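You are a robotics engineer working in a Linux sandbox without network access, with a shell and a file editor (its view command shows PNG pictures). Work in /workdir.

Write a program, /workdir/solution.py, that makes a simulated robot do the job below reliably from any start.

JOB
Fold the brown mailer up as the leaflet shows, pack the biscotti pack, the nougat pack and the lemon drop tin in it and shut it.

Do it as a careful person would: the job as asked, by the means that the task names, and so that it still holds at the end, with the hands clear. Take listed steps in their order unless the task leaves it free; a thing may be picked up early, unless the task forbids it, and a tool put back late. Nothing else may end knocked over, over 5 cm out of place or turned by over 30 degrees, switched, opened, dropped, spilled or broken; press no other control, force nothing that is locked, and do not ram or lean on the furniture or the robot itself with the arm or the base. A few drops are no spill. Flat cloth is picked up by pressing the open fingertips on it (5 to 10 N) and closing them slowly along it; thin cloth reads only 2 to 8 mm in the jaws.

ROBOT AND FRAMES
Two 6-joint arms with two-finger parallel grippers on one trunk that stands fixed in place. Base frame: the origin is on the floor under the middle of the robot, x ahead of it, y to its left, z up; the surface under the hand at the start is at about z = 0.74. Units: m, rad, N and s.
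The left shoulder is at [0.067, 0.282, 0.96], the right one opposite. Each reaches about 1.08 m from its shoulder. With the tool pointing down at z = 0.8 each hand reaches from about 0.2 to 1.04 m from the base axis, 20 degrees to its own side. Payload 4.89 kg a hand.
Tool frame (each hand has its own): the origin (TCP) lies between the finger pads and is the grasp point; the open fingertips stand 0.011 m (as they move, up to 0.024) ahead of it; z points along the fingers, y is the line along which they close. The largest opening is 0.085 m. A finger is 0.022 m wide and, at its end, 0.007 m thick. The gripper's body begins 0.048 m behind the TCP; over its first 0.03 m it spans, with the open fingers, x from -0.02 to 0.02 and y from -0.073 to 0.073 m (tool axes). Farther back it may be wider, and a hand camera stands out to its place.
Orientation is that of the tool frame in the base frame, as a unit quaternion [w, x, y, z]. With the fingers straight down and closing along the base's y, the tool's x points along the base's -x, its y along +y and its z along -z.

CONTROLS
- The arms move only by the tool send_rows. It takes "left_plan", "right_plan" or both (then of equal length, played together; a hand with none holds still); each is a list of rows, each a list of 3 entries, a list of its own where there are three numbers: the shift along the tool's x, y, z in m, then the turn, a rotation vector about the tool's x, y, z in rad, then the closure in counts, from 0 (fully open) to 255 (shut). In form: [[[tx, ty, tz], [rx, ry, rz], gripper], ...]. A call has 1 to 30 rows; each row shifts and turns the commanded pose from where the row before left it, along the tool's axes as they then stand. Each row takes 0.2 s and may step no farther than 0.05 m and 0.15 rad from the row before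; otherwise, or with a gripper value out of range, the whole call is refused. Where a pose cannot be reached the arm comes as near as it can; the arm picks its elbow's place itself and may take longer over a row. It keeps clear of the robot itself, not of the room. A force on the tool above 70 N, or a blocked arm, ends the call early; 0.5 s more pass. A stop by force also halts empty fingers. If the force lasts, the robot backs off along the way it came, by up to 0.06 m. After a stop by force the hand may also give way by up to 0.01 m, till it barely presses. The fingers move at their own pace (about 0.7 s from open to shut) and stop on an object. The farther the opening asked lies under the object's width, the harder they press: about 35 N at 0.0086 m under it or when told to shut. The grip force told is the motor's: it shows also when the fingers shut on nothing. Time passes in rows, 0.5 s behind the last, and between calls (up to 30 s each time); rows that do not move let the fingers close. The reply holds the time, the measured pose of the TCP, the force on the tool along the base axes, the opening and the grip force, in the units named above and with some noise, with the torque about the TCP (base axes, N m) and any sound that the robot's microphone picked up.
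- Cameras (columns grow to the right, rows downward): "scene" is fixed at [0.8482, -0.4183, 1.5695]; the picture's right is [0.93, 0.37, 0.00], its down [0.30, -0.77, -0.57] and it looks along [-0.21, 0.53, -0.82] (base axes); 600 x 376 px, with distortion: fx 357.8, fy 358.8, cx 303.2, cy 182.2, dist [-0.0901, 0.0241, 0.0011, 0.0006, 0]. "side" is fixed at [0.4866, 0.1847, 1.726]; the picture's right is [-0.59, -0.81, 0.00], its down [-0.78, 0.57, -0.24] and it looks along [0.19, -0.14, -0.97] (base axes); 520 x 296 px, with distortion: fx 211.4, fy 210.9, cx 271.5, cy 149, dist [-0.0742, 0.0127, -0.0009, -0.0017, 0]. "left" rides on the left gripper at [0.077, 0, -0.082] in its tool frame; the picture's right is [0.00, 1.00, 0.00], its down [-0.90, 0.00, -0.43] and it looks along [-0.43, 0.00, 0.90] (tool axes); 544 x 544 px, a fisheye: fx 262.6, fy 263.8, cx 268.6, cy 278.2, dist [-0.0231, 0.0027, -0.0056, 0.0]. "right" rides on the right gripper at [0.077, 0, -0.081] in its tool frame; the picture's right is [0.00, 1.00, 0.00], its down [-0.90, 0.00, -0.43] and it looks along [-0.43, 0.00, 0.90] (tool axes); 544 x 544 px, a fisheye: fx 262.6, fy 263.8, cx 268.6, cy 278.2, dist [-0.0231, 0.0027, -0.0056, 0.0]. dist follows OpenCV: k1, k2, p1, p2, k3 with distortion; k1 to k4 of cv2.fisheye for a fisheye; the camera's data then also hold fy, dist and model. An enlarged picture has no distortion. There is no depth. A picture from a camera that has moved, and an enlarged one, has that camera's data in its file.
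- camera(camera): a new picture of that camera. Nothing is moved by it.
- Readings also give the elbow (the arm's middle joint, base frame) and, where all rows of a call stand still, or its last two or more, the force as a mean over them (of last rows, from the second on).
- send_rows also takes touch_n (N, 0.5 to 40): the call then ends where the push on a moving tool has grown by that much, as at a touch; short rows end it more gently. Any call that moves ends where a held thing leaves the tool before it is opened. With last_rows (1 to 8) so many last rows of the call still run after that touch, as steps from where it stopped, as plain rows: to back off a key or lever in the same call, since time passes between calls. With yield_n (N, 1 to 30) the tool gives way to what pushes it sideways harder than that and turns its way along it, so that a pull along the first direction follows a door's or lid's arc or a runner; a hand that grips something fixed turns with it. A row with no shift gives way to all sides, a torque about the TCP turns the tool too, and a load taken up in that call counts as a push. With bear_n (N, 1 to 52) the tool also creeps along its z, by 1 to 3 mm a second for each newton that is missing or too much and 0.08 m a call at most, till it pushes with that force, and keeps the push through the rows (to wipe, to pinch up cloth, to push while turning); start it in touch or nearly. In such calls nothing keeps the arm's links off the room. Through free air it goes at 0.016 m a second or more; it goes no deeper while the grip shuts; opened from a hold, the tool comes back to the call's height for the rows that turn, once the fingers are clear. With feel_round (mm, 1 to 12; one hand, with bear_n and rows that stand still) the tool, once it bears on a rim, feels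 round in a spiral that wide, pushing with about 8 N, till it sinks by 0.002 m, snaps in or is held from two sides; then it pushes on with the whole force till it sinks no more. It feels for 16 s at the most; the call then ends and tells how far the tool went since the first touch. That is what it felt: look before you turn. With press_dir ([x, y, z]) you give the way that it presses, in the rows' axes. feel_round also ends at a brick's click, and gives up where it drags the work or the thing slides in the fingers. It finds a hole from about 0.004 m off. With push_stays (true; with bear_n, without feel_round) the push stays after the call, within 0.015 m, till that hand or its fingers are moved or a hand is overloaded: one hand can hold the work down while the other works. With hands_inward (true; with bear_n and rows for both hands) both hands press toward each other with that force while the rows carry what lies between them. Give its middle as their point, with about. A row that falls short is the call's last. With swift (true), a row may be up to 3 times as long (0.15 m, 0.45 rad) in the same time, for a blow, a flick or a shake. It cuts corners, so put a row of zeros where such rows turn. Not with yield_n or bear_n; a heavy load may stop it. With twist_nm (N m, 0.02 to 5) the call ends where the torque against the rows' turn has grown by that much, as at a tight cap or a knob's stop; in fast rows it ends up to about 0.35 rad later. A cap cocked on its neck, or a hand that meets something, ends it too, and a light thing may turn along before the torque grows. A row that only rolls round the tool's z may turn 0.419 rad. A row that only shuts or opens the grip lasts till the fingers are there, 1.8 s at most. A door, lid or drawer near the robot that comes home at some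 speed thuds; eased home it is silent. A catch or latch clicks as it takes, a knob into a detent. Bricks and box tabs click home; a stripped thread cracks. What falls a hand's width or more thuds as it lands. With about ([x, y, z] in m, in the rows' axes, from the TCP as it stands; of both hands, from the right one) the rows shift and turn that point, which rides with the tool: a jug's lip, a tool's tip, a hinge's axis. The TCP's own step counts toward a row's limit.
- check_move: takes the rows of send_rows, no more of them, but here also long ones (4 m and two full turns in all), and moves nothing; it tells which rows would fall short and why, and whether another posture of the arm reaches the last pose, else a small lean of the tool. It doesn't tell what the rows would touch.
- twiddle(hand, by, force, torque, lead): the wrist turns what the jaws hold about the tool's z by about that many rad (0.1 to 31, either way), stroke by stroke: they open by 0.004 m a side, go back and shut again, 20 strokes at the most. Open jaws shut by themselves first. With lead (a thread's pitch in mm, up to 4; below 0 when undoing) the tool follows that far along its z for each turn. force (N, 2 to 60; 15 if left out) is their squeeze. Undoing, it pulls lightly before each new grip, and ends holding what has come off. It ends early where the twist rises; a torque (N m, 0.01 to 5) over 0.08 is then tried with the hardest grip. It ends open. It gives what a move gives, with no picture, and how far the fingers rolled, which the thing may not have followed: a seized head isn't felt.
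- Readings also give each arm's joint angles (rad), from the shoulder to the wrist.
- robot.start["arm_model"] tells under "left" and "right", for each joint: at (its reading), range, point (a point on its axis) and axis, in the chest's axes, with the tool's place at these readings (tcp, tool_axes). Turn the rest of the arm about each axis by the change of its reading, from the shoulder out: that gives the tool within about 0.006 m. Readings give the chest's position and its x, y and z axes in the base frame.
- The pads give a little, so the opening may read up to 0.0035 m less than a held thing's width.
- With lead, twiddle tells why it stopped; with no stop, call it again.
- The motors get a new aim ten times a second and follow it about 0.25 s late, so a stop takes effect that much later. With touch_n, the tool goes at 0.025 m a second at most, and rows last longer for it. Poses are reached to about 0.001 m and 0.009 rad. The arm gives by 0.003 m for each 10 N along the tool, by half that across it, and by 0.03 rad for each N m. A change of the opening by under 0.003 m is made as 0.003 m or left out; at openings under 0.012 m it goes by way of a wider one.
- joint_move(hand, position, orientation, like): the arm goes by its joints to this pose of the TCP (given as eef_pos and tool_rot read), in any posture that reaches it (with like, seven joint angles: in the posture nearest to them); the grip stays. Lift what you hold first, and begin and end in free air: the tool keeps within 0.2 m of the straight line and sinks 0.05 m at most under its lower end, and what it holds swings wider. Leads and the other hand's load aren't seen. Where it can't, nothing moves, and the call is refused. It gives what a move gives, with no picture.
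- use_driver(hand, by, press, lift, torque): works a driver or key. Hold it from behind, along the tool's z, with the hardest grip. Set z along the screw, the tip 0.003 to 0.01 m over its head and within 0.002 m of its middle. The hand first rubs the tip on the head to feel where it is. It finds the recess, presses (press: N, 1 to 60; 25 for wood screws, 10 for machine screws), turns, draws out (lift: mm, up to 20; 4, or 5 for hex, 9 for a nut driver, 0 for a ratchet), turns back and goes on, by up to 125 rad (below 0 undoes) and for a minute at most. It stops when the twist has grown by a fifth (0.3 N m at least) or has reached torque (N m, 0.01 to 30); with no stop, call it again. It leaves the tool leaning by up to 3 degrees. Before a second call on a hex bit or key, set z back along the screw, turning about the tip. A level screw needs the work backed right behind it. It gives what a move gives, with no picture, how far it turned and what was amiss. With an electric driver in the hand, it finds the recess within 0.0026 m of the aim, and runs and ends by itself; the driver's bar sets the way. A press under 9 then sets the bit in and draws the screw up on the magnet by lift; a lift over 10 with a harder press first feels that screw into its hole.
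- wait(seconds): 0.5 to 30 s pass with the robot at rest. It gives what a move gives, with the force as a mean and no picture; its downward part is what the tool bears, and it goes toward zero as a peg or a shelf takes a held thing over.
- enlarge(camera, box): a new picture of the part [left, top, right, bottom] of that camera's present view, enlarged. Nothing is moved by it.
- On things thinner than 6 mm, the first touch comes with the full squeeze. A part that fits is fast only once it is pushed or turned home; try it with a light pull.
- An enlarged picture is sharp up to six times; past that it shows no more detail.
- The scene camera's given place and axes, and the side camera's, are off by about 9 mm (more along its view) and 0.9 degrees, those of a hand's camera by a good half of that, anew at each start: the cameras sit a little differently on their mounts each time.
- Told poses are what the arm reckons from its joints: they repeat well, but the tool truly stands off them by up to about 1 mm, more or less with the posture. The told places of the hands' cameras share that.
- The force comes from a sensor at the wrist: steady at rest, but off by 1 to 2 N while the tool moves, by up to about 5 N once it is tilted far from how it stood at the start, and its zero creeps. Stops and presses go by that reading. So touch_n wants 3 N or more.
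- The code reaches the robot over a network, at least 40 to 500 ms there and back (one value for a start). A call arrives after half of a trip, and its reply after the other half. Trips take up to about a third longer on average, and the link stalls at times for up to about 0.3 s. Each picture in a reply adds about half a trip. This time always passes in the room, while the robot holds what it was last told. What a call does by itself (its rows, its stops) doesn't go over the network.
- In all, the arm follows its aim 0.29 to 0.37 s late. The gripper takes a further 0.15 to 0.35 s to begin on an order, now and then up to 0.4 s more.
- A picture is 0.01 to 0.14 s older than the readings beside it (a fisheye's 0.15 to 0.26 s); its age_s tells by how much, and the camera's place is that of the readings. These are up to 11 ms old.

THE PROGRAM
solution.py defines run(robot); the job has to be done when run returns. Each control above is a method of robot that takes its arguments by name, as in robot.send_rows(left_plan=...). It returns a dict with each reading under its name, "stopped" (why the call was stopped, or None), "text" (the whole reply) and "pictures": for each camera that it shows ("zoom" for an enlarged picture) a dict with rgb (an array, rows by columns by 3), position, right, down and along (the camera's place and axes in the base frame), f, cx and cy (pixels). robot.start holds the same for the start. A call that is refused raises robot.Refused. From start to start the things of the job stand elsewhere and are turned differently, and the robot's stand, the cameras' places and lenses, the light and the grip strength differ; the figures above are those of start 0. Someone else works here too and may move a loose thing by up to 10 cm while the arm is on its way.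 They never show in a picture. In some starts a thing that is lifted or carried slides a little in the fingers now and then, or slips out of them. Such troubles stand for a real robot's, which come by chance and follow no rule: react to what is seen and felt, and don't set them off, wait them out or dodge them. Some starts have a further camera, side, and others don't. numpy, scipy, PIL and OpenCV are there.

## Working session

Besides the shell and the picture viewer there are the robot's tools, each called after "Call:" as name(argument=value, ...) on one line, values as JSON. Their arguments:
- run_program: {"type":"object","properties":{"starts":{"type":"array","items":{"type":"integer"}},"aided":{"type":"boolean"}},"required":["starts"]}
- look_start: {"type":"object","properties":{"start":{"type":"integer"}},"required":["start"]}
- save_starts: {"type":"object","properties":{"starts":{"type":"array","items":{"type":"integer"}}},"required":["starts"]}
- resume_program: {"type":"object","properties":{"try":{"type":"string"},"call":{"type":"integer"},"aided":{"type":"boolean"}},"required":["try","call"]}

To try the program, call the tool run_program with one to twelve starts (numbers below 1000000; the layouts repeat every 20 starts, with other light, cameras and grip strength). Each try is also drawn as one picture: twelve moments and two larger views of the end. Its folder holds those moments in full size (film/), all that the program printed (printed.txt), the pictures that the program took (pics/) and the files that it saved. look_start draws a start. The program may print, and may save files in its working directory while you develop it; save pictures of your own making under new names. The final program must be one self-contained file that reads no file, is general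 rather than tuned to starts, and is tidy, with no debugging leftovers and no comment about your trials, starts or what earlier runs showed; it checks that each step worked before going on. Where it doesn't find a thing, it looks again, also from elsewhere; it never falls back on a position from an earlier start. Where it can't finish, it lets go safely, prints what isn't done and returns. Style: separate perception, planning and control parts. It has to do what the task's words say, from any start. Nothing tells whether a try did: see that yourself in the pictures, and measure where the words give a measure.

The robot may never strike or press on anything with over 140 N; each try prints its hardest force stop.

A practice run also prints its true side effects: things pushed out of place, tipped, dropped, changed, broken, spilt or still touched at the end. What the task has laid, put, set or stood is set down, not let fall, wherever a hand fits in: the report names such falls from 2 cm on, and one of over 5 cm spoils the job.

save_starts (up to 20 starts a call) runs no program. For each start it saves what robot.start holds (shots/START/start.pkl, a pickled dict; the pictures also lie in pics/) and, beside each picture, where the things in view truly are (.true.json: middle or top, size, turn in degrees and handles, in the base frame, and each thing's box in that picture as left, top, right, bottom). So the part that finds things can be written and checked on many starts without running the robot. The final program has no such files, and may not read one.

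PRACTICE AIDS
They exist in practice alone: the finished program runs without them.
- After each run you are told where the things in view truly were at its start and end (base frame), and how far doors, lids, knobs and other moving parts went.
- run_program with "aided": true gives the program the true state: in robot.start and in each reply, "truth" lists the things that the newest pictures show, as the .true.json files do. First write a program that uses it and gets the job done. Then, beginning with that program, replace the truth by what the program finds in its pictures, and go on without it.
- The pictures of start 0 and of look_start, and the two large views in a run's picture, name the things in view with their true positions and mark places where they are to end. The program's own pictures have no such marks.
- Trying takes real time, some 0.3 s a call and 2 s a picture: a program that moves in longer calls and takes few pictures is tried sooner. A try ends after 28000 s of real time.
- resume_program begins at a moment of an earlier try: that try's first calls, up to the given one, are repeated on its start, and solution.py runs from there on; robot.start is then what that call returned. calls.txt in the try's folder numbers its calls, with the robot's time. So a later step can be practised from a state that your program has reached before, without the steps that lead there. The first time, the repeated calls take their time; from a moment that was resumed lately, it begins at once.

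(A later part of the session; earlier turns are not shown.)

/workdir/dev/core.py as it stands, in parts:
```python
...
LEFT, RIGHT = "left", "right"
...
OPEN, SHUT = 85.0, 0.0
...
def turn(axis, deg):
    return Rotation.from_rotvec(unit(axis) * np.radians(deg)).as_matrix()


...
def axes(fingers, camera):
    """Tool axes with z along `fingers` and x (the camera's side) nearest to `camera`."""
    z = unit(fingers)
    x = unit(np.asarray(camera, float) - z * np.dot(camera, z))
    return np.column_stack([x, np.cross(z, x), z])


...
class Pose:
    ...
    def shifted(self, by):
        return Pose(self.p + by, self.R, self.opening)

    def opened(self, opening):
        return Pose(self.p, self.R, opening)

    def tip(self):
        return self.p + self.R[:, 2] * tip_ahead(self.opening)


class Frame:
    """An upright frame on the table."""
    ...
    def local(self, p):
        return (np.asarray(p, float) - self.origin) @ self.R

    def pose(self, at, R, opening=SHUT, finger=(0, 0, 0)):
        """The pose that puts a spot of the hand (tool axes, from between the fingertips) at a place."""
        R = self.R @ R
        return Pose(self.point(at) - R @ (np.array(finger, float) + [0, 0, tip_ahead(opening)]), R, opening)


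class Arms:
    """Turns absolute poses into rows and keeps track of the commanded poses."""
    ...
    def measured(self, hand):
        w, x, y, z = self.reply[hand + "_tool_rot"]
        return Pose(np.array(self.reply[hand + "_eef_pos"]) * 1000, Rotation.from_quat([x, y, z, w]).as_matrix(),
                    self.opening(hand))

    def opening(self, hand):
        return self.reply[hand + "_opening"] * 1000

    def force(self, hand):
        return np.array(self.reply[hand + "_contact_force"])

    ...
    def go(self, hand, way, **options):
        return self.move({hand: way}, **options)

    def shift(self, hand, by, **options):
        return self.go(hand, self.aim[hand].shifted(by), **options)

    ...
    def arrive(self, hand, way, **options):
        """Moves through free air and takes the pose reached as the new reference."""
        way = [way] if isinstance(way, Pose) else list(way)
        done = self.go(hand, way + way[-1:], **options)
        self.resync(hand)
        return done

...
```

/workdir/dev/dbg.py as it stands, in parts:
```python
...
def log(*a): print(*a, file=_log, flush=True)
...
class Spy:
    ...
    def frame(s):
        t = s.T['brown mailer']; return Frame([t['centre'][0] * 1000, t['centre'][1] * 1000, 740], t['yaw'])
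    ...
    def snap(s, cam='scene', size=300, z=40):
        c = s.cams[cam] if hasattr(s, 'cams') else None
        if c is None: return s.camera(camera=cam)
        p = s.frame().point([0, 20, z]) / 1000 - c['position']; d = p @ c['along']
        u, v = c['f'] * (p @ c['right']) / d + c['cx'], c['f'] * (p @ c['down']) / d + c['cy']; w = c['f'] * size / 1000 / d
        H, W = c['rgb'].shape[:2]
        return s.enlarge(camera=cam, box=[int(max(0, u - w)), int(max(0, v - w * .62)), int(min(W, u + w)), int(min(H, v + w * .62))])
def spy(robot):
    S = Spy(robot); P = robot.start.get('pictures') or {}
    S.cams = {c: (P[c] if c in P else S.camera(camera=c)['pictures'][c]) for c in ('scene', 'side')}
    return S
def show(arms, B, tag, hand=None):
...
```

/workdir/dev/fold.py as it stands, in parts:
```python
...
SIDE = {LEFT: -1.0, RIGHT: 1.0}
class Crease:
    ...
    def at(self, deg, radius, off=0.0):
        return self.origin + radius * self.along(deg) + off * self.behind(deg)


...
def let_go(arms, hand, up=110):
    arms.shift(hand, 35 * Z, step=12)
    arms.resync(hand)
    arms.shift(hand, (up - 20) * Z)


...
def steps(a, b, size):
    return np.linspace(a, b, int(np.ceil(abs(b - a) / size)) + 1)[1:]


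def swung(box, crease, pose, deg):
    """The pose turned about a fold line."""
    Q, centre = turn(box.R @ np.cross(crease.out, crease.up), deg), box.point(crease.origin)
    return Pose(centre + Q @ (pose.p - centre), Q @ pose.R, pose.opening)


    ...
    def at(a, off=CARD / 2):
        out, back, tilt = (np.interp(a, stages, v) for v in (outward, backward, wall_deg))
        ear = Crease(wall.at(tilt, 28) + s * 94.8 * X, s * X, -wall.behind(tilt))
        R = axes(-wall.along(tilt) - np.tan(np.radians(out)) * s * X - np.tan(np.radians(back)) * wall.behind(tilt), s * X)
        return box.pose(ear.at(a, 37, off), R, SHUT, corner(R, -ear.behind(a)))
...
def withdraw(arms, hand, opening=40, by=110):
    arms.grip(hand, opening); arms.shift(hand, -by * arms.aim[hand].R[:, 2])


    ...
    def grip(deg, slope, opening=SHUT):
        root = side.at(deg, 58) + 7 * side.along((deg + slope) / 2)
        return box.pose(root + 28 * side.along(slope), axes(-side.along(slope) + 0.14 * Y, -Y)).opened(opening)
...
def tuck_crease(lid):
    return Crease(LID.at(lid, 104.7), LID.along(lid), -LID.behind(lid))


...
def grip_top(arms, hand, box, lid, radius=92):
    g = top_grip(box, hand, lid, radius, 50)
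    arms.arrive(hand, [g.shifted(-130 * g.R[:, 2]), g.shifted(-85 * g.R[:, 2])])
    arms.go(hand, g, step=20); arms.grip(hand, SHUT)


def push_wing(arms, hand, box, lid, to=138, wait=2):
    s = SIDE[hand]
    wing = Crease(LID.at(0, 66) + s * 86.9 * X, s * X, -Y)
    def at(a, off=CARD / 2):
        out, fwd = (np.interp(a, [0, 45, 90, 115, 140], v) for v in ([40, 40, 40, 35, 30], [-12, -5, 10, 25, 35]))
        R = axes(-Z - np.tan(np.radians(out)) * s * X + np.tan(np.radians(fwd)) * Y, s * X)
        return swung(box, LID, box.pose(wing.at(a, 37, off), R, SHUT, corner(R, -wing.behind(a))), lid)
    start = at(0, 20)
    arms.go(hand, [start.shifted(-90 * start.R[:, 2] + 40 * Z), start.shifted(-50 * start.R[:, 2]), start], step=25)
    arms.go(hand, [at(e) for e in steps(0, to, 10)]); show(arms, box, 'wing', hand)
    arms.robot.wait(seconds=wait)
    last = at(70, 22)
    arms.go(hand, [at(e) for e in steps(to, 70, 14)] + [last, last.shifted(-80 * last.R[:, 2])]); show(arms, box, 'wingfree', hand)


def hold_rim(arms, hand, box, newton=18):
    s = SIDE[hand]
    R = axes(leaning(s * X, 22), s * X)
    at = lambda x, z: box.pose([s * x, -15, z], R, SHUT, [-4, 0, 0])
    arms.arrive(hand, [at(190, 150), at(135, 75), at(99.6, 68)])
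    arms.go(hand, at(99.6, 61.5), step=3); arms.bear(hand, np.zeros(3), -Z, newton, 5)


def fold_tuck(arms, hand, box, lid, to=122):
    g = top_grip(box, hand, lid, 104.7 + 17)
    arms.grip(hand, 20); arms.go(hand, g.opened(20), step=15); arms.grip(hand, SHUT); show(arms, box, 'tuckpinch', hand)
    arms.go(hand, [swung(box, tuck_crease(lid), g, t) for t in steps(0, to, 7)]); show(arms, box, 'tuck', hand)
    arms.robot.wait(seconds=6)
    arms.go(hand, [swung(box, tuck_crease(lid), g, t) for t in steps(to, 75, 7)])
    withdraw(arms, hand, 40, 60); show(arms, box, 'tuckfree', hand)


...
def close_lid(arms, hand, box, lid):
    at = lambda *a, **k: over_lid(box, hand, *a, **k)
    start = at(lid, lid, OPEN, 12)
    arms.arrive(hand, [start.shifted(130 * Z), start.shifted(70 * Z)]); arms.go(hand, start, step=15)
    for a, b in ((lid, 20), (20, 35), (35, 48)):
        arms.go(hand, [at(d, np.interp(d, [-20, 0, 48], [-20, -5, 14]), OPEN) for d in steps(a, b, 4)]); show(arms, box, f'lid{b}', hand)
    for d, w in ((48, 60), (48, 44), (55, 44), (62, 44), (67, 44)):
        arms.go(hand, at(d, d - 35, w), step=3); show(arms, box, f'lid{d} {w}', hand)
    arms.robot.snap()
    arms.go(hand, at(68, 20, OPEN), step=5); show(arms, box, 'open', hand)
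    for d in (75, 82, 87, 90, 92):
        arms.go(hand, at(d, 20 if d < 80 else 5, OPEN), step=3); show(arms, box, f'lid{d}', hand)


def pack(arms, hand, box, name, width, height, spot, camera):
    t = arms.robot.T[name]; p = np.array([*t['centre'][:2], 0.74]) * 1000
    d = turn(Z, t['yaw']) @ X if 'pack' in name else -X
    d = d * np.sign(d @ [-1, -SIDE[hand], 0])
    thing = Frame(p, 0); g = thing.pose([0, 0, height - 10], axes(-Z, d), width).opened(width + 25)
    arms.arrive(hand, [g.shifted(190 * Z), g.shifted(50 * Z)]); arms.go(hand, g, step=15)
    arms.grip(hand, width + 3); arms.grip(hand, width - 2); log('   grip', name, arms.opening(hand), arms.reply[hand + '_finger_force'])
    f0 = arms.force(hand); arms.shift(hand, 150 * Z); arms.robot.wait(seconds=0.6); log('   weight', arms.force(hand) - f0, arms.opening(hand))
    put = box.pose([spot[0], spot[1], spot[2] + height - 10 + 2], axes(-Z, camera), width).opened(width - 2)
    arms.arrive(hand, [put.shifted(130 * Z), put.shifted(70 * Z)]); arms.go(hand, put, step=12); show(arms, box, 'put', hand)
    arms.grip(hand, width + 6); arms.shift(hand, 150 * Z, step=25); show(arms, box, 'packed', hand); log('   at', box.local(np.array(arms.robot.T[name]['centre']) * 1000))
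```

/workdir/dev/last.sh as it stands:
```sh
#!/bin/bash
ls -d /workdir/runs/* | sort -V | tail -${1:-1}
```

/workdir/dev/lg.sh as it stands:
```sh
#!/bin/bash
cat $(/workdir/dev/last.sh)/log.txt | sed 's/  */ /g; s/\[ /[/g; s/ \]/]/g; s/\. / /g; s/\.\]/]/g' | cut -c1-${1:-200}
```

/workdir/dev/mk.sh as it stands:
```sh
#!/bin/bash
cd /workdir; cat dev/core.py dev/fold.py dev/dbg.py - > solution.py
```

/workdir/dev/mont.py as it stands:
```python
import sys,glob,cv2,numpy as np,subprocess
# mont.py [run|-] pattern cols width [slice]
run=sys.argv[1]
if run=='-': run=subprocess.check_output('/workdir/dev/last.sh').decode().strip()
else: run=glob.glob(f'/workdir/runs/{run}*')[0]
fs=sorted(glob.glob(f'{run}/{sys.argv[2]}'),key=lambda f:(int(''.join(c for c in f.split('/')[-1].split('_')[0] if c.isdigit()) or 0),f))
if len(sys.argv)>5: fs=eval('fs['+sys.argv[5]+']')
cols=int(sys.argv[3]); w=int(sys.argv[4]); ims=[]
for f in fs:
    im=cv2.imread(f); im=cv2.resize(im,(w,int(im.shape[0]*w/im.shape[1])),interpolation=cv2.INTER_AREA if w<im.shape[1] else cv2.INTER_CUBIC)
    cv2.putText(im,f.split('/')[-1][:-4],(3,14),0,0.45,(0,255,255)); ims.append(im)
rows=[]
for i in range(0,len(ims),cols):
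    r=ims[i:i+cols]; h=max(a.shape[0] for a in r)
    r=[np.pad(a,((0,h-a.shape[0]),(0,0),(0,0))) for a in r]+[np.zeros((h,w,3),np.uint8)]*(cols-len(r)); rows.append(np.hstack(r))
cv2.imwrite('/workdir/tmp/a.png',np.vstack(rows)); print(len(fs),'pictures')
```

```bash
cd /workdir
dev/mk.sh <<'E'
def run(robot):
    S = spy(robot); A = Arms(S); S.camera(camera='side'); S.camera(camera='scene'); B = S.frame()
    A.go(RIGHT, B.pose([250, -50, 220], axes(-Z, -Y), OPEN))
    pack(A, LEFT, B, 'biscotti pack', 38, 22, (-24, -2, 2.8), -X)
    pack(A, LEFT, B, 'nougat pack', 30, 18, (-24, -2, 24.8), -X)
    A.go(LEFT, B.pose([-250, -50, 220], axes(-Z, -Y), OPEN)); B = S.frame()
    pack(A, RIGHT, B, 'lemon drop tin', 46, 21, (59, -1, 3.8), X); S.snap('side'); B = S.frame()
    grip_top(A, RIGHT, B, -19); show(A, B, 'top', RIGHT); A.grip(LEFT, 0)
    push_wing(A, LEFT, B, -19)
    A.shift(LEFT, 80 * Z); withdraw(A, RIGHT, 40, 100); A.go(RIGHT, B.pose([250, -20, 240], axes(-Z, X), SHUT))
    grip_top(A, LEFT, B, -19); push_wing(A, RIGHT, B, -19); S.snap()
    hold_rim(A, RIGHT, B); show(A, B, 'rim', RIGHT)
    fold_tuck(A, LEFT, B, -19); S.snap()
    A.shift(LEFT, 120 * Z); close_lid(A, LEFT, B, -19); S.wait(seconds=8); show(A, B, 'held', LEFT); S.snap()
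    A.shift(LEFT, 120 * Z, step=10); let_go(A, RIGHT); show(A, B, 'free', LEFT); S.wait(seconds=8); S.snap(); show(A, B, 'end', LEFT)
E
```

```text
(no output)
```

Call:
resume_program(try="runs/042_start18", call=174, aided=true)

```text
start 18: the program ran to its end; ended at 544 s after 94 calls; force stops 2, the hardest at 100 N; side effects: none; picture: runs/043_start18/film.png
truly, at the start (base frame, m): brown mailer middle [0.635, -0.072, 0.741], turned -94.0 degrees; biscotti pack middle [0.548, 0.277, 0.751], turned -170.0 degrees; brown mailer inside top [0.639, -0.072, 0.743], turned -94.0 degrees; nougat pack middle [0.763, 0.211, 0.749], turned 21.0 degrees; lemon drop tin middle [0.506, -0.341, 0.75], turned -153.0 degrees; brown mailer left inner wall middle [0.648, 0.119, 0.741], turned to 0.0 degrees (shut 90.0, open 0.0); brown mailer left wall top middle [0.646, 0.088, 0.741], turned to 0.0 degrees (shut 90.0, open 0.0); brown mailer right front ear middle [0.545, -0.185, 0.741], turned to -0.0 degrees (shut 90.0, open 0.0); brown mailer left front ear middle [0.561, 0.052, 0.741], turned to -0.0 degrees (shut 90.0, open 0.0); brown mailer left outer wall middle [0.643, 0.055, 0.741], turned to -0.0 degrees (shut 90.0, open 0.0); brown mailer right outer wall middle [0.626, -0.199, 0.741], turned to -0.0 degrees (shut 90.0, open 0.0); brown mailer right wall top middle [0.624, -0.231, 0.741], turned to 0.0 degrees (shut 90.0, open 0.0); brown mailer front wall middle [0.552, -0.066, 0.741], turned to 0.0 degrees (shut 90.0, open 0.0); brown mailer right inner wall middle [0.622, -0.263, 0.741], turned to 0.0 degrees (shut 90.0, open 0.0); brown mailer left back ear middle [0.724, 0.041, 0.741], turned to 0.0 degrees (shut 90.0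, open 0.0); brown mailer right back ear middle [0.708, -0.196, 0.741], turned to 0.0 degrees (shut 90.0, open 0.0)
truly, at the end (base frame, m): brown mailer middle [0.468, -0.116, 0.742], turned -23.0 degrees; biscotti pack middle [0.493, 0.27, 0.751], turned -169.0 degrees; brown mailer inside top [0.47, -0.112, 0.743], turned -23.0 degrees; nougat pack middle [0.569, -0.035, 0.749], turned -88.0 degrees; lemon drop tin middle [0.506, -0.341, 0.75], turned -153.0 degrees; brown mailer tuck flap middle [0.478, -0.093, 0.917], turned to 57.3 degrees (shut 90.0, open 0.0); brown mailer front wall middle [0.447, -0.165, 0.77], turned to 90.5 degrees (shut 90.0, open 0.0); brown mailer lid middle [0.488, -0.07, 0.852], turned to 2.2 degrees (shut 90.0, open 0.0); brown mailer right lid wing middle [0.565, -0.125, 0.851], turned to 74.2 degrees (shut 90.0, open 0.0); brown mailer left lid wing middle [0.396, -0.052, 0.851], turned to 76.4 degrees (shut 90.0, open 0.0); brown mailer right wall top middle [0.556, -0.153, 0.799], turned to 94.9 degrees (shut 90.0, open 0.0); brown mailer right front ear middle [0.544, -0.181, 0.769], turned to 89.5 degrees (shut 90.0, open 0.0); brown mailer left wall top middle [0.381, -0.078, 0.799], turned to 95.0 degrees (shut 90.0, open 0.0); brown mailer left front ear middle [0.369, -0.105, 0.769], turned to 89.5 degrees (shut 90.0, open 0.0); brown mailer right inner wall middle [0.553, -0.152, 0.77], turned to 85.5 degrees (shut 90.0, open 0.0); brown mailer right outer wall middle [0.559, -0.155, 0.771], turned to 89.6 degrees (shut 90.0, open 0.0)
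truly, parts that move: brown mailer left inner wall turns from 90 (shut) to 0 (open) degrees: 0 at the start, -2.1 to 109.2 on the way, 85.4 at the end; brown mailer left wall top turns from 90 (shut) to 0 (open) degrees: 0 at the start, -2.6 to 98.2 on the way, 95 at the end; brown mailer right front ear turns from 90 (shut) to 0 (open) degrees: -0 at the start, -0 to 93 on the way, 89.5 at the end; brown mailer left front ear turns from 90 (shut) to 0 (open) degrees: -0 at the start, -0 to 90 on the way, 89.5 at the end; brown mailer left outer wall turns from 90 (shut) to 0 (open) degrees: -0 at the start, -10 to 90.4 on the way, 89.6 at the end; brown mailer right outer wall turns from 90 (shut) to 0 (open) degrees: -0 at the start, -0 to 90.4 on the way, 89.6 at the end; brown mailer right wall top turns from 90 (shut) to 0 (open) degrees: 0 at the start, 0 to 94.9 on the way, 94.9 at the end; brown mailer front wall turns from 90 (shut) to 0 (open) degrees: 0 at the start, 0 to 91.3 on the way, 90.5 at the end
```

```bash
cd /workdir; dev/lg.sh 250 | sed -E 's/ [LR]([fb]E|in|out|top)=[0-9]+//g'; python3 dev/mont.py - 'pics/*zoom.png' 3 500
```

```text
 grip biscotti pack 39.699999999999996 7.6
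 STOP 10 stopped in row 3 (left hand): the held thing left the tool; the commanded pose is now the measured one
 weight [0.9 -1.7 -11] 34.4
 13 put L[-24.5 -1.9 16.1] w34 F[-0.4 -0.1 0] RF[-0.2 0.2 -0.4] box[0 0] 0 | b=89 f=89 lid=-19
 15 packed L[-23.5 -2 167.8] w44 F[-0.5 0.2 -0.6] RF[-0.5 -0.1 -0.1] box[0 0] 0 | b=89 f=89 lid=-19
 at [-330.3 -71.2 11]
 grip nougat pack 29.6 6.8
 weight [-0.3 0.1 -1.1] 29.6
 23 put L[-23.3 -1.7 34.9] w30 F[-0.3 0.3 -0.9] RF[-0.5 0.5 -0.3] box[148 -140] 23 tilt55 | lid=-19
 25 packed L[-23.2 -1.6 186.1] w36 F[-0.1 0.4 -0.6] RF[-0.3 0.6 -0.2] box[145 -127] 24 tilt73 | f=90
 at [-24 -1.6 9]
 STOP 28 stopped in row 4 (right hand): the force on the tool passed its limit at 100 N (the readings are from after the stop); the commanded pose is now the measured one
 grip lemon drop tin 44.0 0.0
 weight [-0.1 0 -0.3] 44.0
 STOP 34 stopped in row 4 (right hand): the held thing left the tool; the commanded pose is now the measured one
 34 put R[58.9 1.6 44.4] w45 F[-0.3 0.4 -0.6] LF[0.3 0.5 -0.5] box[-0 47] 4 | b=91 f=91 lid=-16
 36 packed R[58.7 1.1 195.5] w52 F[0 0.1 -0.7] LF[-0.1 0.4 -0.4] box[-0 47] 4 | b=91 f=91 lid=-16
 at [147.7 -2.7 10]
 40 top R[29.4 85.3 145.4] w3 F[1 1.7 0.5] LF[0.1 -0 -0.4] box[-2 -1] 0 tilt3 | b=90 lid=-17
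 43 wing L[-69.1 49.3 124.8] w0 F[-1.8 -1.3 -0.4] RF[1.9 2.7 -0.8] box[-1 0] 0 tilt2 | b=90 LlidW=138 lid=-17
 45 wingfree L[-178.6 71.1 181.2] w0 F[-0.1 -0 -0.4] RF[1.2 0.8 -0.8] box[-1 0] 0 tilt2 | b=90 LlidW=77 lid=-18
 54 wing R[70.5 49.3 123.2] w0 F[1.9 0.1 -2] LF[-1.8 0.9 -0.4] box[-2 1] 0 tilt2 | b=90 LlidW=77 lid=-18 RlidW=134
 56 wingfree R[180.3 71.6 179.4] w0 F[1.5 1.7 -1.7] LF[-0.3 0.1 0.1] box[-2 1] 0 tilt1 | b=90 LlidW=77 lid=-18 RlidW=75
 60 rim R[104.1 -14.7 56.7] w0 F[1.2 -1.3 16.4] LF[0.4 0 -0.5] box[-2 2] 0 | b=90 f=91 LlidW=77 lid=-19 RlidW=75
 63 tuckpinch L[-31.1 95.2 174.1] w3 F[0 -0.1 -0.5] RF[1.1 -1.4 19.3] box[-2 3] 0 | b=90 f=91 LlidW=77 lid=-19 RlidW=75
 STOP 64 stopped in row 17 (right hand): the force on the tool passed its limit at 75 N (the readings are from after the stop); the commanded pose is now the measured one
 64 tuck L[-28.8 72.4 163.6] w3 F[2.3 -0.9 5.1] RF[1.1 3.4 7.9] box[9 18] 7 | f=90 LlidW=77 lid=-11 RlidW=75 tuck=96
 STOP 66 stopped in row 4 (left hand): the arm was blocked; the commanded pose is now the measured one
 NOTE 68 left hand out of reach, approached as far as the arm can: row 2 (row 2: the arm would meet the robot's body; short by 0.025 m and 0.0 rad)
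 68 tuckfree L[-40.5 36.6 165.8] w40 F[-1.1 -0.8 1.8] RF[0.8 1.3 -0.8] box[6 11] 30 | f=90 LlidW=77 lid=-7 RlidW=75 tuck=73
 73 lid20 L[4.4 -10 136.4] w80 F[7.2 -0.7 27.4] RF[0.6 1.4 -1] box[-47 -21] 32 | b=91 f=90 LlidW=77 lid=23 RlidW=75 tuck=72
 74 lid35 L[0.6 -26.2 111.3] w85 F[-0.2 0 -0.3] RF[0.4 1 -1] box[-71 16] 38 | f=90 lid=2 RlidW=74 tuck=57
 75 lid48 L[0.9 -37.3 96.8] w85 F[-0.2 0.3 0.2] RF[0.3 0.7 -1.3] box[-71 16] 38 | f=90 lid=2 RlidW=74 tuck=57
 76 lid48 60 L[1 -26 100.5] w60 F[-0.3 0.1 -0.4] RF[0.5 0.9 -1.1] box[-71 16] 38 | f=90 lid=2 RlidW=74 tuck=57
 77 lid48 44 L[0.3 -18 102.5] w44 F[-0.1 -0.4 -0.6] RF[0.4 1 -1] box[-71 16] 38 | b=91 f=90 lid=2 RlidW=74 tuck=57
 78 lid55 44 L[1 -22.7 92.9] w44 F[0 0 -0.1] RF[0.5 0.9 -1.3] box[-71 16] 38 | f=90 lid=2 RlidW=74 tuck=57
 79 lid62 44 L[0.6 -26.6 83.5] w44 F[-0.1 0.3 0.3] RF[0.4 0.9 -1.2] box[-71 16] 38 | f=90 lid=2 RlidW=74 tuck=57
 80 lid67 44 L[0.8 -27.5 76.4] w44 F[-0.1 -0.3 0.2] RF[0.5 0.7 -1.2] box[-71 16] 38 | f=90 lid=2 RlidW=74 tuck=57
 82 open L[0.1 -50.5 72.5] w85 F[-0.3 0.1 -0.1] RF[0.3 0.7 -1.3] box[-71 16] 38 | f=90 lid=2 RlidW=74 tuck=57
 83 lid75 L[0.6 -52 64] w85 F[0 0 0.2] RF[0.2 0.8 -1.4] box[-71 16] 38 | f=90 lid=2 RlidW=74
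 84 lid82 L[0.4 -56.4 66.6] w85 F[0.1 0.3 -0.4] RF[0.6 0.8 -1.2] box[-71 16] 38 | f=90 lid=2 RlidW=74
 85 lid87 L[0.5 -57.6 60.6] w85 F[-0.3 0.4 0.2] RF[0.3 0.8 -1.2] box[-71 16] 38 | f=90 lid=2 RlidW=74
 86 lid90 L[0.6 -57.7 56.8] w85 F[-0.2 0.1 0.2] RF[0.1 0.8 -0.8] box[-71 16] 38 | b=91 f=90 lid=2
 87 lid92 L[0.7 -57.6 54.3] w85 F[0 0.2 0] RF[0.4 0.8 -1.2] box[-71 16] 38 | b=91 f=90 lid=2
 88 held L[0.7 -57.6 54.3] w85 F[0 0.2 0] RF[0.4 0.8 -1.2] box[-71 16] 38 | b=91 f=90 lid=2
 92 free L[-0.2 -57.3 174.8] w85 F[-0.1 0 -0.7] RF[0.3 1.2 -1.2] box[-71 16] 38 | f=90 LlidW=76 lid=2 RlidW=74 tuck=57
 94 end L[-0.2 -57.3 174.8] w85 F[-0.1 0 -0.7] RF[0.3 1.2 -1.2] box[-71 16] 38 | f=90 LlidW=76 lid=2 RlidW=74 tuck=57
7 pictures
```

View /workdir/tmp/a.png

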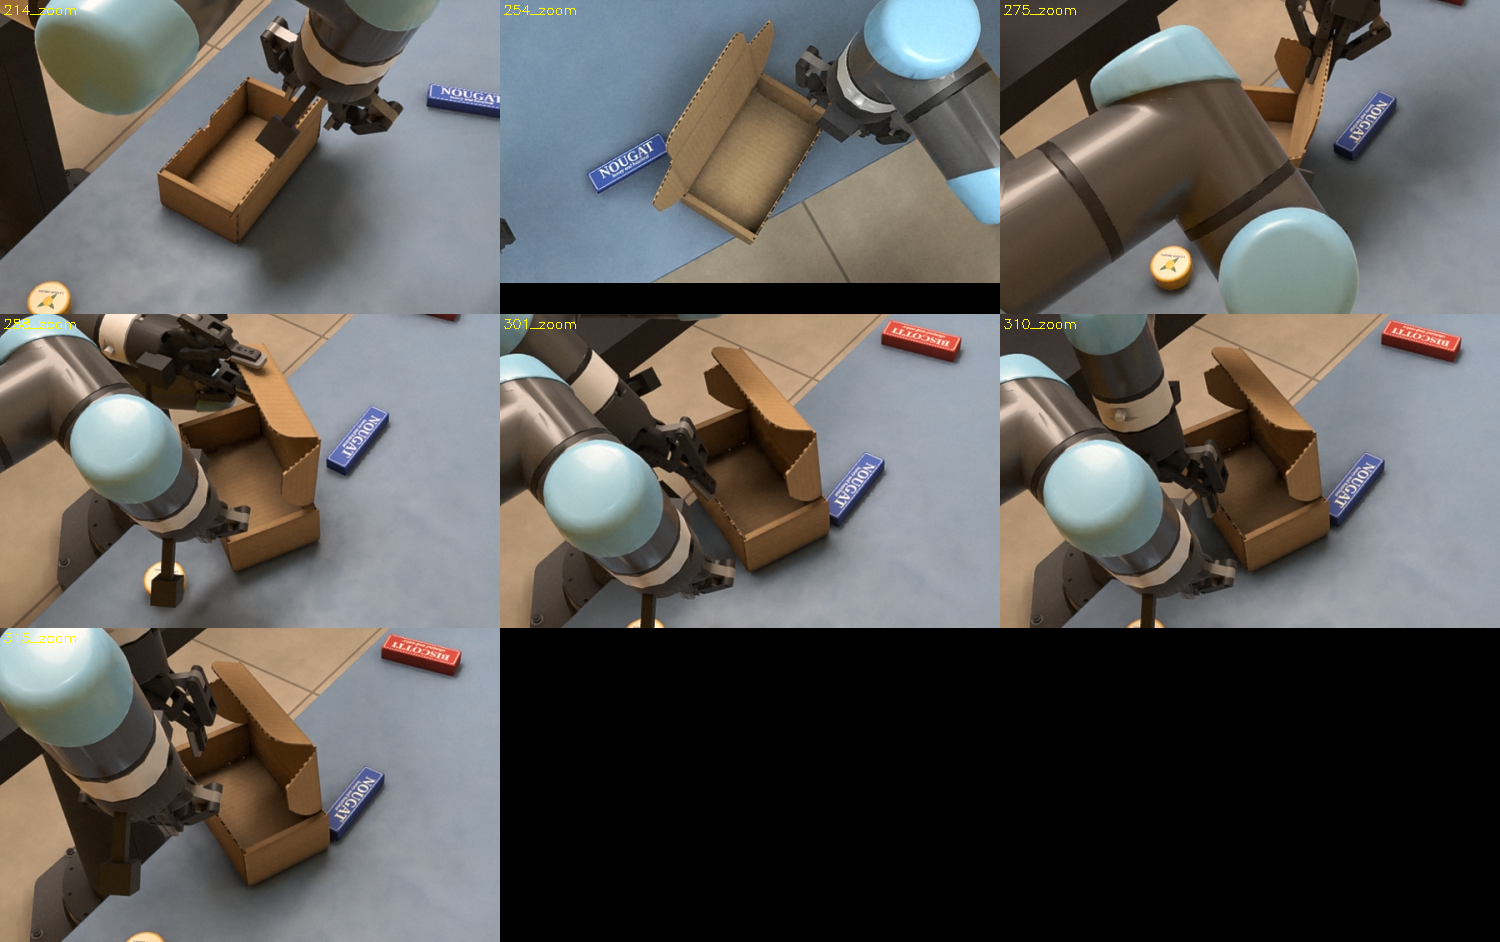

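```bash
cd /workdir
python3 - <<'E'
s=open('dev/fold.py').read()
a=s.index('def pack(')
s=s[:a]+'''def travel(arms, hand, pose, height=1010):
    """Goes up, across and down to a pose."""
    up = lambda p: p.shifted(max(0, height - p.tip()[2]) * Z)
    return arms.arrive(hand, [up(arms.aim[hand]), up(pose), pose])


def pack(arms, hand, box, name, width, height, spot, camera):
    for hover in (120, 60):
        t = arms.robot.T[name]; p = np.array([*t['centre'][:2], 0.74]) * 1000
        d = turn(Z, t['yaw']) @ X if 'pack' in name else -X
        d = d * np.sign(d @ [-1, -SIDE[hand], 0])
        g = Frame(p, 0).pose([0, 0, height - 10], axes(-Z, d), width).opened(width + 30)
        travel(arms, hand, g.shifted(hover * Z), 1010 if hover > 100 else 0); log('   seen', t['centre'], arms.robot.T[name]['centre'])
    assert arms.go(hand, g, step=15)
    arms.grip(hand, width + 4); arms.grip(hand, width - 1); log('   grip', name, arms.opening(hand), arms.reply[hand + '_finger_force'])
    arms.robot.wait(seconds=0.6); f0 = arms.force(hand); assert arms.shift(hand, 100 * Z, step=20); arms.robot.wait(seconds=0.6); log('   weight', arms.force(hand) - f0, arms.opening(hand))
    put = box.pose([spot[0], spot[1], spot[2] + height - 10 + 2], axes(-Z, camera), width).opened(width - 1)
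    assert travel(arms, hand, put.shifted(70 * Z)); arms.go(hand, put, step=12); show(arms, box, 'put', hand)
    arms.grip(hand, width + 6); arms.shift(hand, 250 * Z, step=25); show(arms, box, 'packed', hand); log('   at', box.local(np.array(arms.robot.T[name]['centre']) * 1000))
    assert np.linalg.norm(box.local(arms.robot.frame().origin)) < 8
'''
s=s.replace("arms.arrive(hand, [g.shifted(-130 * g.R[:, 2]), g.shifted(-85 * g.R[:, 2])])","travel(arms, hand, g.shifted(-85 * g.R[:, 2]))")
s=s.replace("    arms.go(hand, [start.shifted(-90 * start.R[:, 2] + 40 * Z), start.shifted(-50 * start.R[:, 2]), start], step=25)\n    arms.go(hand, [at(e) for e in steps(0, to, 10)]); show(arms, box, 'wing'","    travel(arms, hand, start.shifted(-50 * start.R[:, 2])); arms.go(hand, start, step=25)\n    arms.go(hand, [at(e) for e in steps(0, to, 10)]); show(arms, box, 'wing'")
s=s.replace("arms.go(hand, [swung(box, tuck_crease(lid), g, t) for t in steps(0, to, 7)]); show(arms, box, 'tuck', hand)","assert arms.go(hand, [swung(box, tuck_crease(lid), g, t) for t in steps(0, to, 7)]); show(arms, box, 'tuck', hand); arms.robot.snap('side')")
s=s.replace("arms.arrive(hand, [start.shifted(130 * Z), start.shifted(70 * Z)])","travel(arms, hand, start.shifted(60 * Z), 960)")
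open('dev/fold.py','w').write(s)
E
dev/mk.sh <<'E'
def run(robot):
    S = spy(robot); A = Arms(S); S.camera(camera='side'); S.camera(camera='scene'); B = S.frame()
    travel(A, RIGHT, B.pose([250, -50, 270], axes(-Z, -Y), OPEN))
    pack(A, LEFT, B, 'biscotti pack', 38, 22, (-24, -2, 2.8), -X); B = S.frame()
    pack(A, LEFT, B, 'nougat pack', 30, 18, (-24, -2, 24.8), -X)
    travel(A, LEFT, B.pose([-250, -50, 270], axes(-Z, -Y), OPEN)); B = S.frame()
    pack(A, RIGHT, B, 'lemon drop tin', 46, 21, (59, -1, 3.8), X); S.snap('side'); B = S.frame()
    grip_top(A, RIGHT, B, -19); show(A, B, 'top', RIGHT); A.grip(LEFT, 0)
    push_wing(A, LEFT, B, -19)
    withdraw(A, RIGHT, 40, 100); travel(A, RIGHT, B.pose([250, -20, 270], axes(-Z, X), SHUT))
    grip_top(A, LEFT, B, -19); push_wing(A, RIGHT, B, -19); B = S.frame()
    hold_rim(A, RIGHT, B); show(A, B, 'rim', RIGHT); B = S.frame()
    fold_tuck(A, LEFT, B, -19); S.snap(); B = S.frame()
    close_lid(A, LEFT, B, -19); S.wait(seconds=8); show(A, B, 'held', LEFT); S.snap()
    A.shift(LEFT, 120 * Z, step=10); let_go(A, RIGHT); show(A, B, 'free', LEFT); A.shift(RIGHT, B.R @ [150, -150, 50]); S.wait(seconds=8); S.snap(); show(A, B, 'end', LEFT)
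E
```

```text
(no output)
```

Call:
resume_program(try="runs/042_start18", call=174, aided=true)

```text
start 18: the program crashed; ended at 377 s after 12 calls; force stops 0; side effects: none; picture: runs/044_start18/film.png
truly, at the start (base frame, m): brown mailer middle [0.635, -0.072, 0.741], turned -94.0 degrees; biscotti pack middle [0.548, 0.277, 0.751], turned -170.0 degrees; brown mailer inside top [0.639, -0.072, 0.743], turned -94.0 degrees; nougat pack middle [0.763, 0.211, 0.749], turned 21.0 degrees; lemon drop tin middle [0.506, -0.341, 0.75], turned -153.0 degrees; brown mailer left inner wall middle [0.648, 0.119, 0.741], turned to 0.0 degrees (shut 90.0, open 0.0); brown mailer left wall top middle [0.646, 0.088, 0.741], turned to 0.0 degrees (shut 90.0, open 0.0); brown mailer right front ear middle [0.545, -0.185, 0.741], turned to -0.0 degrees (shut 90.0, open 0.0); brown mailer left front ear middle [0.561, 0.052, 0.741], turned to -0.0 degrees (shut 90.0, open 0.0); brown mailer left outer wall middle [0.643, 0.055, 0.741], turned to -0.0 degrees (shut 90.0, open 0.0); brown mailer right outer wall middle [0.626, -0.199, 0.741], turned to -0.0 degrees (shut 90.0, open 0.0); brown mailer right wall top middle [0.624, -0.231, 0.741], turned to 0.0 degrees (shut 90.0, open 0.0); brown mailer front wall middle [0.552, -0.066, 0.741], turned to 0.0 degrees (shut 90.0, open 0.0); brown mailer right inner wall middle [0.622, -0.263, 0.741], turned to 0.0 degrees (shut 90.0, open 0.0); brown mailer left back ear middle [0.724, 0.041, 0.741], turned to 0.0 degrees (shut 90.0, open 0.0); brown mailer right back ear middle [0.708, -0.196, 0.741], turned to 0.0 degrees (shut 90.0, open 0.0)
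truly, at the end (base frame, m): brown mailer middle [0.57, -0.059, 0.741], turned -89.0 degrees; biscotti pack middle [0.491, 0.27, 0.751], turned -171.0 degrees; brown mailer inside top [0.574, -0.059, 0.743], turned -89.0 degrees; nougat pack middle [0.763, 0.211, 0.749], turned 21.0 degrees; lemon drop tin middle [0.506, -0.341, 0.75], turned -153.0 degrees; brown mailer left wall top middle [0.568, 0.036, 0.799], turned to 93.6 degrees (shut 90.0, open 0.0); brown mailer left lid wing middle [0.641, 0.05, 0.849], turned to 0.2 degrees (shut 90.0, open 0.0); brown mailer left outer wall middle [0.568, 0.039, 0.771], turned to 89.5 degrees (shut 90.0, open 0.0); brown mailer left front ear middle [0.537, 0.035, 0.769], turned to 89.5 degrees (shut 90.0, open 0.0); brown mailer left inner wall middle [0.568, 0.032, 0.771], turned to 85.7 degrees (shut 90.0, open 0.0); brown mailer right lid wing middle [0.645, -0.166, 0.849], turned to 0.0 degrees (shut 90.0, open 0.0); brown mailer right wall top middle [0.572, -0.155, 0.8], turned to 86.0 degrees (shut 90.0, open 0.0); brown mailer right outer wall middle [0.572, -0.158, 0.771], turned to 89.5 degrees (shut 90.0, open 0.0); brown mailer right inner wall middle [0.571, -0.151, 0.771], turned to 93.2 degrees (shut 90.0, open 0.0); brown mailer tuck flap middle [0.669, -0.058, 0.922], turned to 0.7 degrees (shut 90.0, open 0.0); brown mailer lid middle [0.643, -0.058, 0.849], turned to -18.9 degrees (shut 90.0, open 0.0)
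truly, parts that move: brown mailer left inner wall turns from 90 (shut) to 0 (open) degrees: 0 at the start, 0 to 85.7 on the way, 85.7 at the end; brown mailer left wall top turns from 90 (shut) to 0 (open) degrees: 0 at the start, 0 to 93.6 on the way, 93.6 at the end; brown mailer right front ear turns from 90 (shut) to 0 (open) degrees: -0 at the start, -0 to -0 on the way, -0 at the end; brown mailer left front ear turns from 90 (shut) to 0 (open) degrees: -0 at the start, -0 to 89.5 on the way, 89.5 at the end; brown mailer left outer wall turns from 90 (shut) to 0 (open) degrees: -0 at the start, -0 to 89.5 on the way, 89.5 at the end; brown mailer right outer wall turns from 90 (shut) to 0 (open) degrees: -0 at the start, -0 to 89.5 on the way, 89.5 at the end; brown mailer right wall top turns from 90 (shut) to 0 (open) degrees: 0 at the start, 0 to 86 on the way, 86 at the end; brown mailer front wall turns from 90 (shut) to 0 (open) degrees: 0 at the start, 0 to 89.4 on the way, 89.4 at the end
Traceback (most recent call last):
  File "solution.py", line 569, in run
    pack(A, LEFT, B, 'biscotti pack', 38, 22, (-24, -2, 2.8), -X); B = S.frame()
    ~~~~^^^^^^^^^^^^^^^^^^^^^^^^^^^^^^^^^^^^^^^^^^^^^^^^^^^^^^^^^
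  File "solution.py", line 514, in pack
    arms.robot.wait(seconds=0.6); f0 = arms.force(hand); assert arms.shift(hand, 100 * Z, step=20); arms.robot.wait(seconds=0.6); log('   weight', arms.force(hand) - f0, arms.opening(hand))
                                                                ~~~~~~~~~~^^^^^^^^^^^^^^^^^^^^^^^^
AssertionError
```

```bash
cd /workdir; dev/lg.sh 250 | sed -E 's/ [LR]([fb]E|in|out|top)=[0-9]+//g'; python3 dev/mont.py - 'pics/*zoom.png' 3 500 -6:
```

```text
 seen [0.548, 0.277, 0.751] [0.548, 0.277, 0.751]
 seen [0.548, 0.277, 0.751] [0.548, 0.277, 0.751]
 grip biscotti pack 39.699999999999996 8.0
 STOP 12 stopped in row 3 (left hand): the held thing left the tool; the commanded pose is now the measured one
1 pictures
```

View /workdir/tmp/a.png

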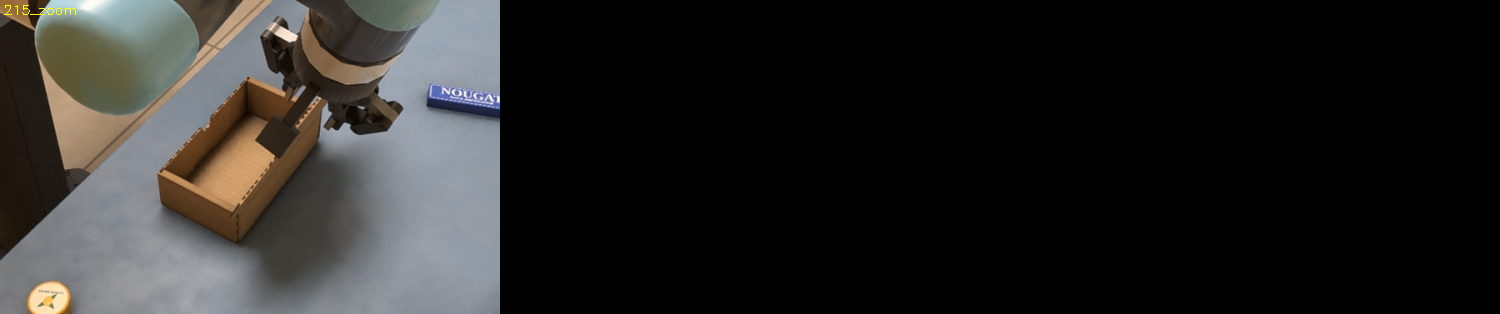

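```bash
cd /workdir; ls runs/044_start18/pics | grep png | tail -22 | tr '\n' ' '; python3 dev/mont.py - 'pics/*left.png' 3 400 -6:
```

```text
215_zoom.png 216_scene.png 217_side.png 218_side.png 219_scene.png Traceback (most recent call last):
  File "/workdir/dev/mont.py", line 16, in <module>
    cv2.imwrite('/workdir/tmp/a.png',np.vstack(rows)); print(len(fs),'pictures')
                                     ~~~~~~~~~^^^^^^
    return _nx.concatenate(arrs, 0, dtype=dtype, casting=casting)
           ~~~~~~~~~~~~~~~^^^^^^^^^^^^^^^^^^^^^^^^^^^^^^^^^^^^^^^
ValueError: need at least one array to concatenate
```

View /workdir/tmp/a.png

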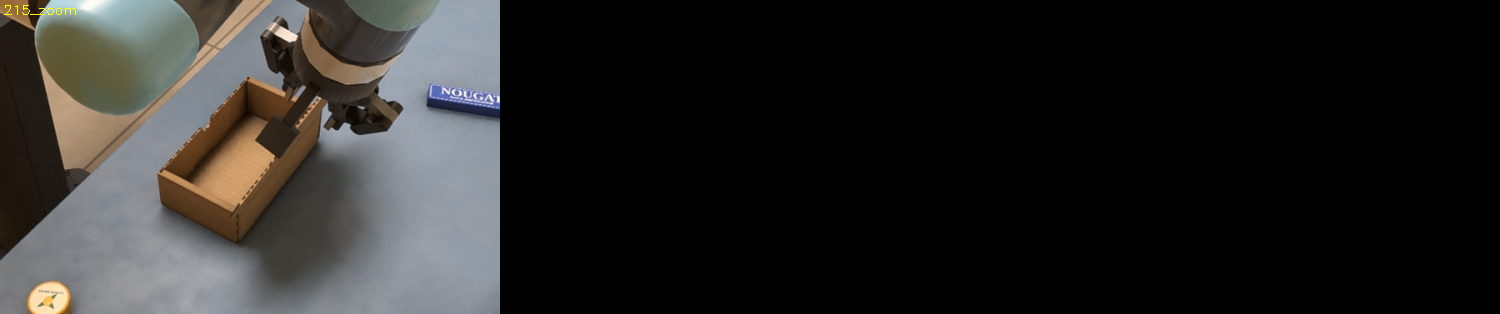

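```bash
cd /workdir; dev/mk.sh <<'E'
def run(robot):
    S = spy(robot); A = arms = Arms(S); hand = LEFT; name = 'biscotti pack'; width, height = 38, 22
    def note(tag):
        k = name in S.seen; S.camera(camera='left'); log(tag, k, name in S.seen, S.T[name]['centre'], S.T[name]['yaw'], S.T[name]['tilt'], A.opening(LEFT), A.reply['left_finger_force'], A.force(LEFT), A.measured(LEFT).tip())
    note('start')
    for hover in (120, 60, 0):
        t = S.T[name]; p = np.array([*t['centre'][:2], 0.74]) * 1000
        d = turn(Z, t['yaw']) @ X; d = d * np.sign(d @ [-1, -SIDE[hand], 0])
        g = Frame(p, 0).pose([0, 0, height - 10], axes(-Z, d), width).opened(width + 30)
        travel(arms, hand, g.shifted(hover * Z), 1010 if hover > 100 else 0); note(hover)
    arms.grip(hand, width + 4); arms.grip(hand, width - 1); note('grip'); arms.shift(hand, 40 * Z, step=10); note('lift')
    log(A.reply['text'])
E
```

```text
(no output)
```

Call:
resume_program(try="runs/042_start18", call=174, aided=true)

```text
start 18: the program ran to its end; ended at 372 s after 14 calls; force stops 0; side effects: treat biscotti is still touched; picture: runs/045_start18/film.png
truly, at the start (base frame, m): brown mailer middle [0.635, -0.072, 0.741], turned -94.0 degrees; biscotti pack middle [0.548, 0.277, 0.751], turned -170.0 degrees; brown mailer inside top [0.639, -0.072, 0.743], turned -94.0 degrees; nougat pack middle [0.763, 0.211, 0.749], turned 21.0 degrees; lemon drop tin middle [0.506, -0.341, 0.75], turned -153.0 degrees; brown mailer left inner wall middle [0.648, 0.119, 0.741], turned to 0.0 degrees (shut 90.0, open 0.0); brown mailer left wall top middle [0.646, 0.088, 0.741], turned to 0.0 degrees (shut 90.0, open 0.0); brown mailer right front ear middle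 [0.545, -0.185, 0.741], turned to -0.0 degrees (shut 90.0, open 0.0); brown mailer left front ear middle [0.561, 0.052, 0.741], turned to -0.0 degrees (shut 90.0, open 0.0); brown mailer left outer wall middle [0.643, 0.055, 0.741], turned to -0.0 degrees (shut 90.0, open 0.0); brown mailer right outer wall middle [0.626, -0.199, 0.741], turned to -0.0 degrees (shut 90.0, open 0.0); brown mailer right wall top middle [0.624, -0.231, 0.741], turned to 0.0 degrees (shut 90.0, open 0.0); brown mailer front wall middle [0.552, -0.066, 0.741], turned to 0.0 degrees (shut 90.0, open 0.0); brown mailer right inner wall middle [0.622, -0.263, 0.741], turned to 0.0 degrees (shut 90.0, open 0.0); brown mailer left back ear middle [0.724, 0.041, 0.741], turned to 0.0 degrees (shut 90.0, open 0.0); brown mailer right back ear middle [0.708, -0.196, 0.741], turned to 0.0 degrees (shut 90.0, open 0.0)
truly, at the end (base frame, m): brown mailer middle [0.57, -0.059, 0.741], turned -89.0 degrees; biscotti pack middle [0.513, 0.271, 0.789], turned -170.0 degrees; brown mailer inside top [0.574, -0.059, 0.743], turned -89.0 degrees; nougat pack middle [0.763, 0.211, 0.749], turned 21.0 degrees; lemon drop tin middle [0.506, -0.341, 0.75], turned -153.0 degrees; brown mailer tuck flap middle [0.669, -0.058, 0.922], turned to 0.7 degrees (shut 90.0, open 0.0); brown mailer right lid wing middle [0.645, -0.166, 0.849], turned to 0.0 degrees (shut 90.0, open 0.0); brown mailer lid middle [0.643, -0.058, 0.849], turned to -18.9 degrees (shut 90.0, open 0.0); brown mailer right wall top middle [0.572, -0.155, 0.8], turned to 86.0 degrees (shut 90.0, open 0.0); brown mailer left lid wing middle [0.641, 0.05, 0.849], turned to 0.2 degrees (shut 90.0, open 0.0); brown mailer left wall top middle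 [0.568, 0.036, 0.799], turned to 93.6 degrees (shut 90.0, open 0.0); brown mailer left outer wall middle [0.568, 0.039, 0.771], turned to 89.5 degrees (shut 90.0, open 0.0); brown mailer back wall middle [0.624, -0.058, 0.771], turned to 89.0 degrees (shut 90.0, open 0.0); brown mailer left inner wall middle [0.568, 0.032, 0.771], turned to 85.7 degrees (shut 90.0, open 0.0); brown mailer right inner wall middle [0.571, -0.151, 0.771], turned to 93.2 degrees (shut 90.0, open 0.0); brown mailer right outer wall middle [0.572, -0.158, 0.771], turned to 89.5 degrees (shut 90.0, open 0.0)
truly, parts that move: brown mailer left inner wall turns from 90 (shut) to 0 (open) degrees: 0 at the start, 0 to 85.7 on the way, 85.7 at the end; brown mailer left wall top turns from 90 (shut) to 0 (open) degrees: 0 at the start, 0 to 93.6 on the way, 93.6 at the end; brown mailer right front ear turns from 90 (shut) to 0 (open) degrees: -0 at the start, -0 to -0 on the way, -0 at the end; brown mailer left front ear turns from 90 (shut) to 0 (open) degrees: -0 at the start, -0 to 89.5 on the way, 89.5 at the end; brown mailer left outer wall turns from 90 (shut) to 0 (open) degrees: -0 at the start, -0 to 89.5 on the way, 89.5 at the end; brown mailer right outer wall turns from 90 (shut) to 0 (open) degrees: -0 at the start, -0 to 89.5 on the way, 89.5 at the end; brown mailer right wall top turns from 90 (shut) to 0 (open) degrees: 0 at the start, 0 to 86 on the way, 86 at the end; brown mailer front wall turns from 90 (shut) to 0 (open) degrees: 0 at the start, 0 to 0 on the way, 0 at the end
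```

```bash
cd /workdir; dev/lg.sh 250 | head -40; python3 dev/mont.py - 'pics/*left.png' 3 400 -6:
```

```text
start True True [0.548, 0.277, 0.751] -170.0 0 30.4 0.1 [-1 -0.5 -0.3] [503.3 134.9 957.1]
120 True True [0.548, 0.277, 0.751] -170.0 0 68.5 0.0 [0.5 0.2 0] [547.7 276.7 878.5]
60 True True [0.548, 0.277, 0.751] -170.0 0 68.5 0.1 [0.5 0.5 -0.1] [547.9 277.6 818]
0 True True [0.509, 0.286, 0.751] -170.0 0 69.1 1.5 [-0.6 0.3 4.2] [548.7 277.2 759.7]
grip True True [0.512, 0.271, 0.751] -171.0 0 38.4 2.7 [0.5 0.3 0] [547.8 276.9 751.6]
lift True True [0.513, 0.271, 0.789] -170.0 5 38.1 2.1 [0.3 0.1 -0.9] [548.1 277 792.3]
time: 371.8
left_eef_pos: [0.5481, 0.277, 0.8148]
left_tool_rot: [-0.001, -0.088, 0.996, 0.001]
left_contact_force: [0.3, 0.1, -0.9]
left_ft_torque: [-0.03, 0.02, 0.0]
left_opening: 0.0381
left_finger_force: 2.1
left_joint angles: [0.019, 0.344, 0.0, 2.112, 2.454, 1.573, 0.195]
left_elbow: [0.2031, 0.4099, 1.36]
right_eef_pos: [0.6986, -0.1299, 0.995]
right_tool_rot: [-0.002, -0.671, 0.702, 0.24]
right_contact_force: [2.1, 0.0, -0.7]
right_ft_torque: [0.09, 0.28, 0.11]
right_opening: 0.04
right_finger_force: 0.1
right_joint angles: [0.103, 0.637, 0.0, 1.091, 1.412, 1.196, -1.482]
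right_elbow: [0.311, -0.3869, 1.302]
left joints allow a turn about the tool's z of: [3.142, -2.793]
chest position: [0.0001, -0.0001, 0.9599]
chest axes: [[1.0, 0.0, 0.0], [0.0, 1.0, 0.0], [0.0, 0.0, 1.0]]
6 pictures
```

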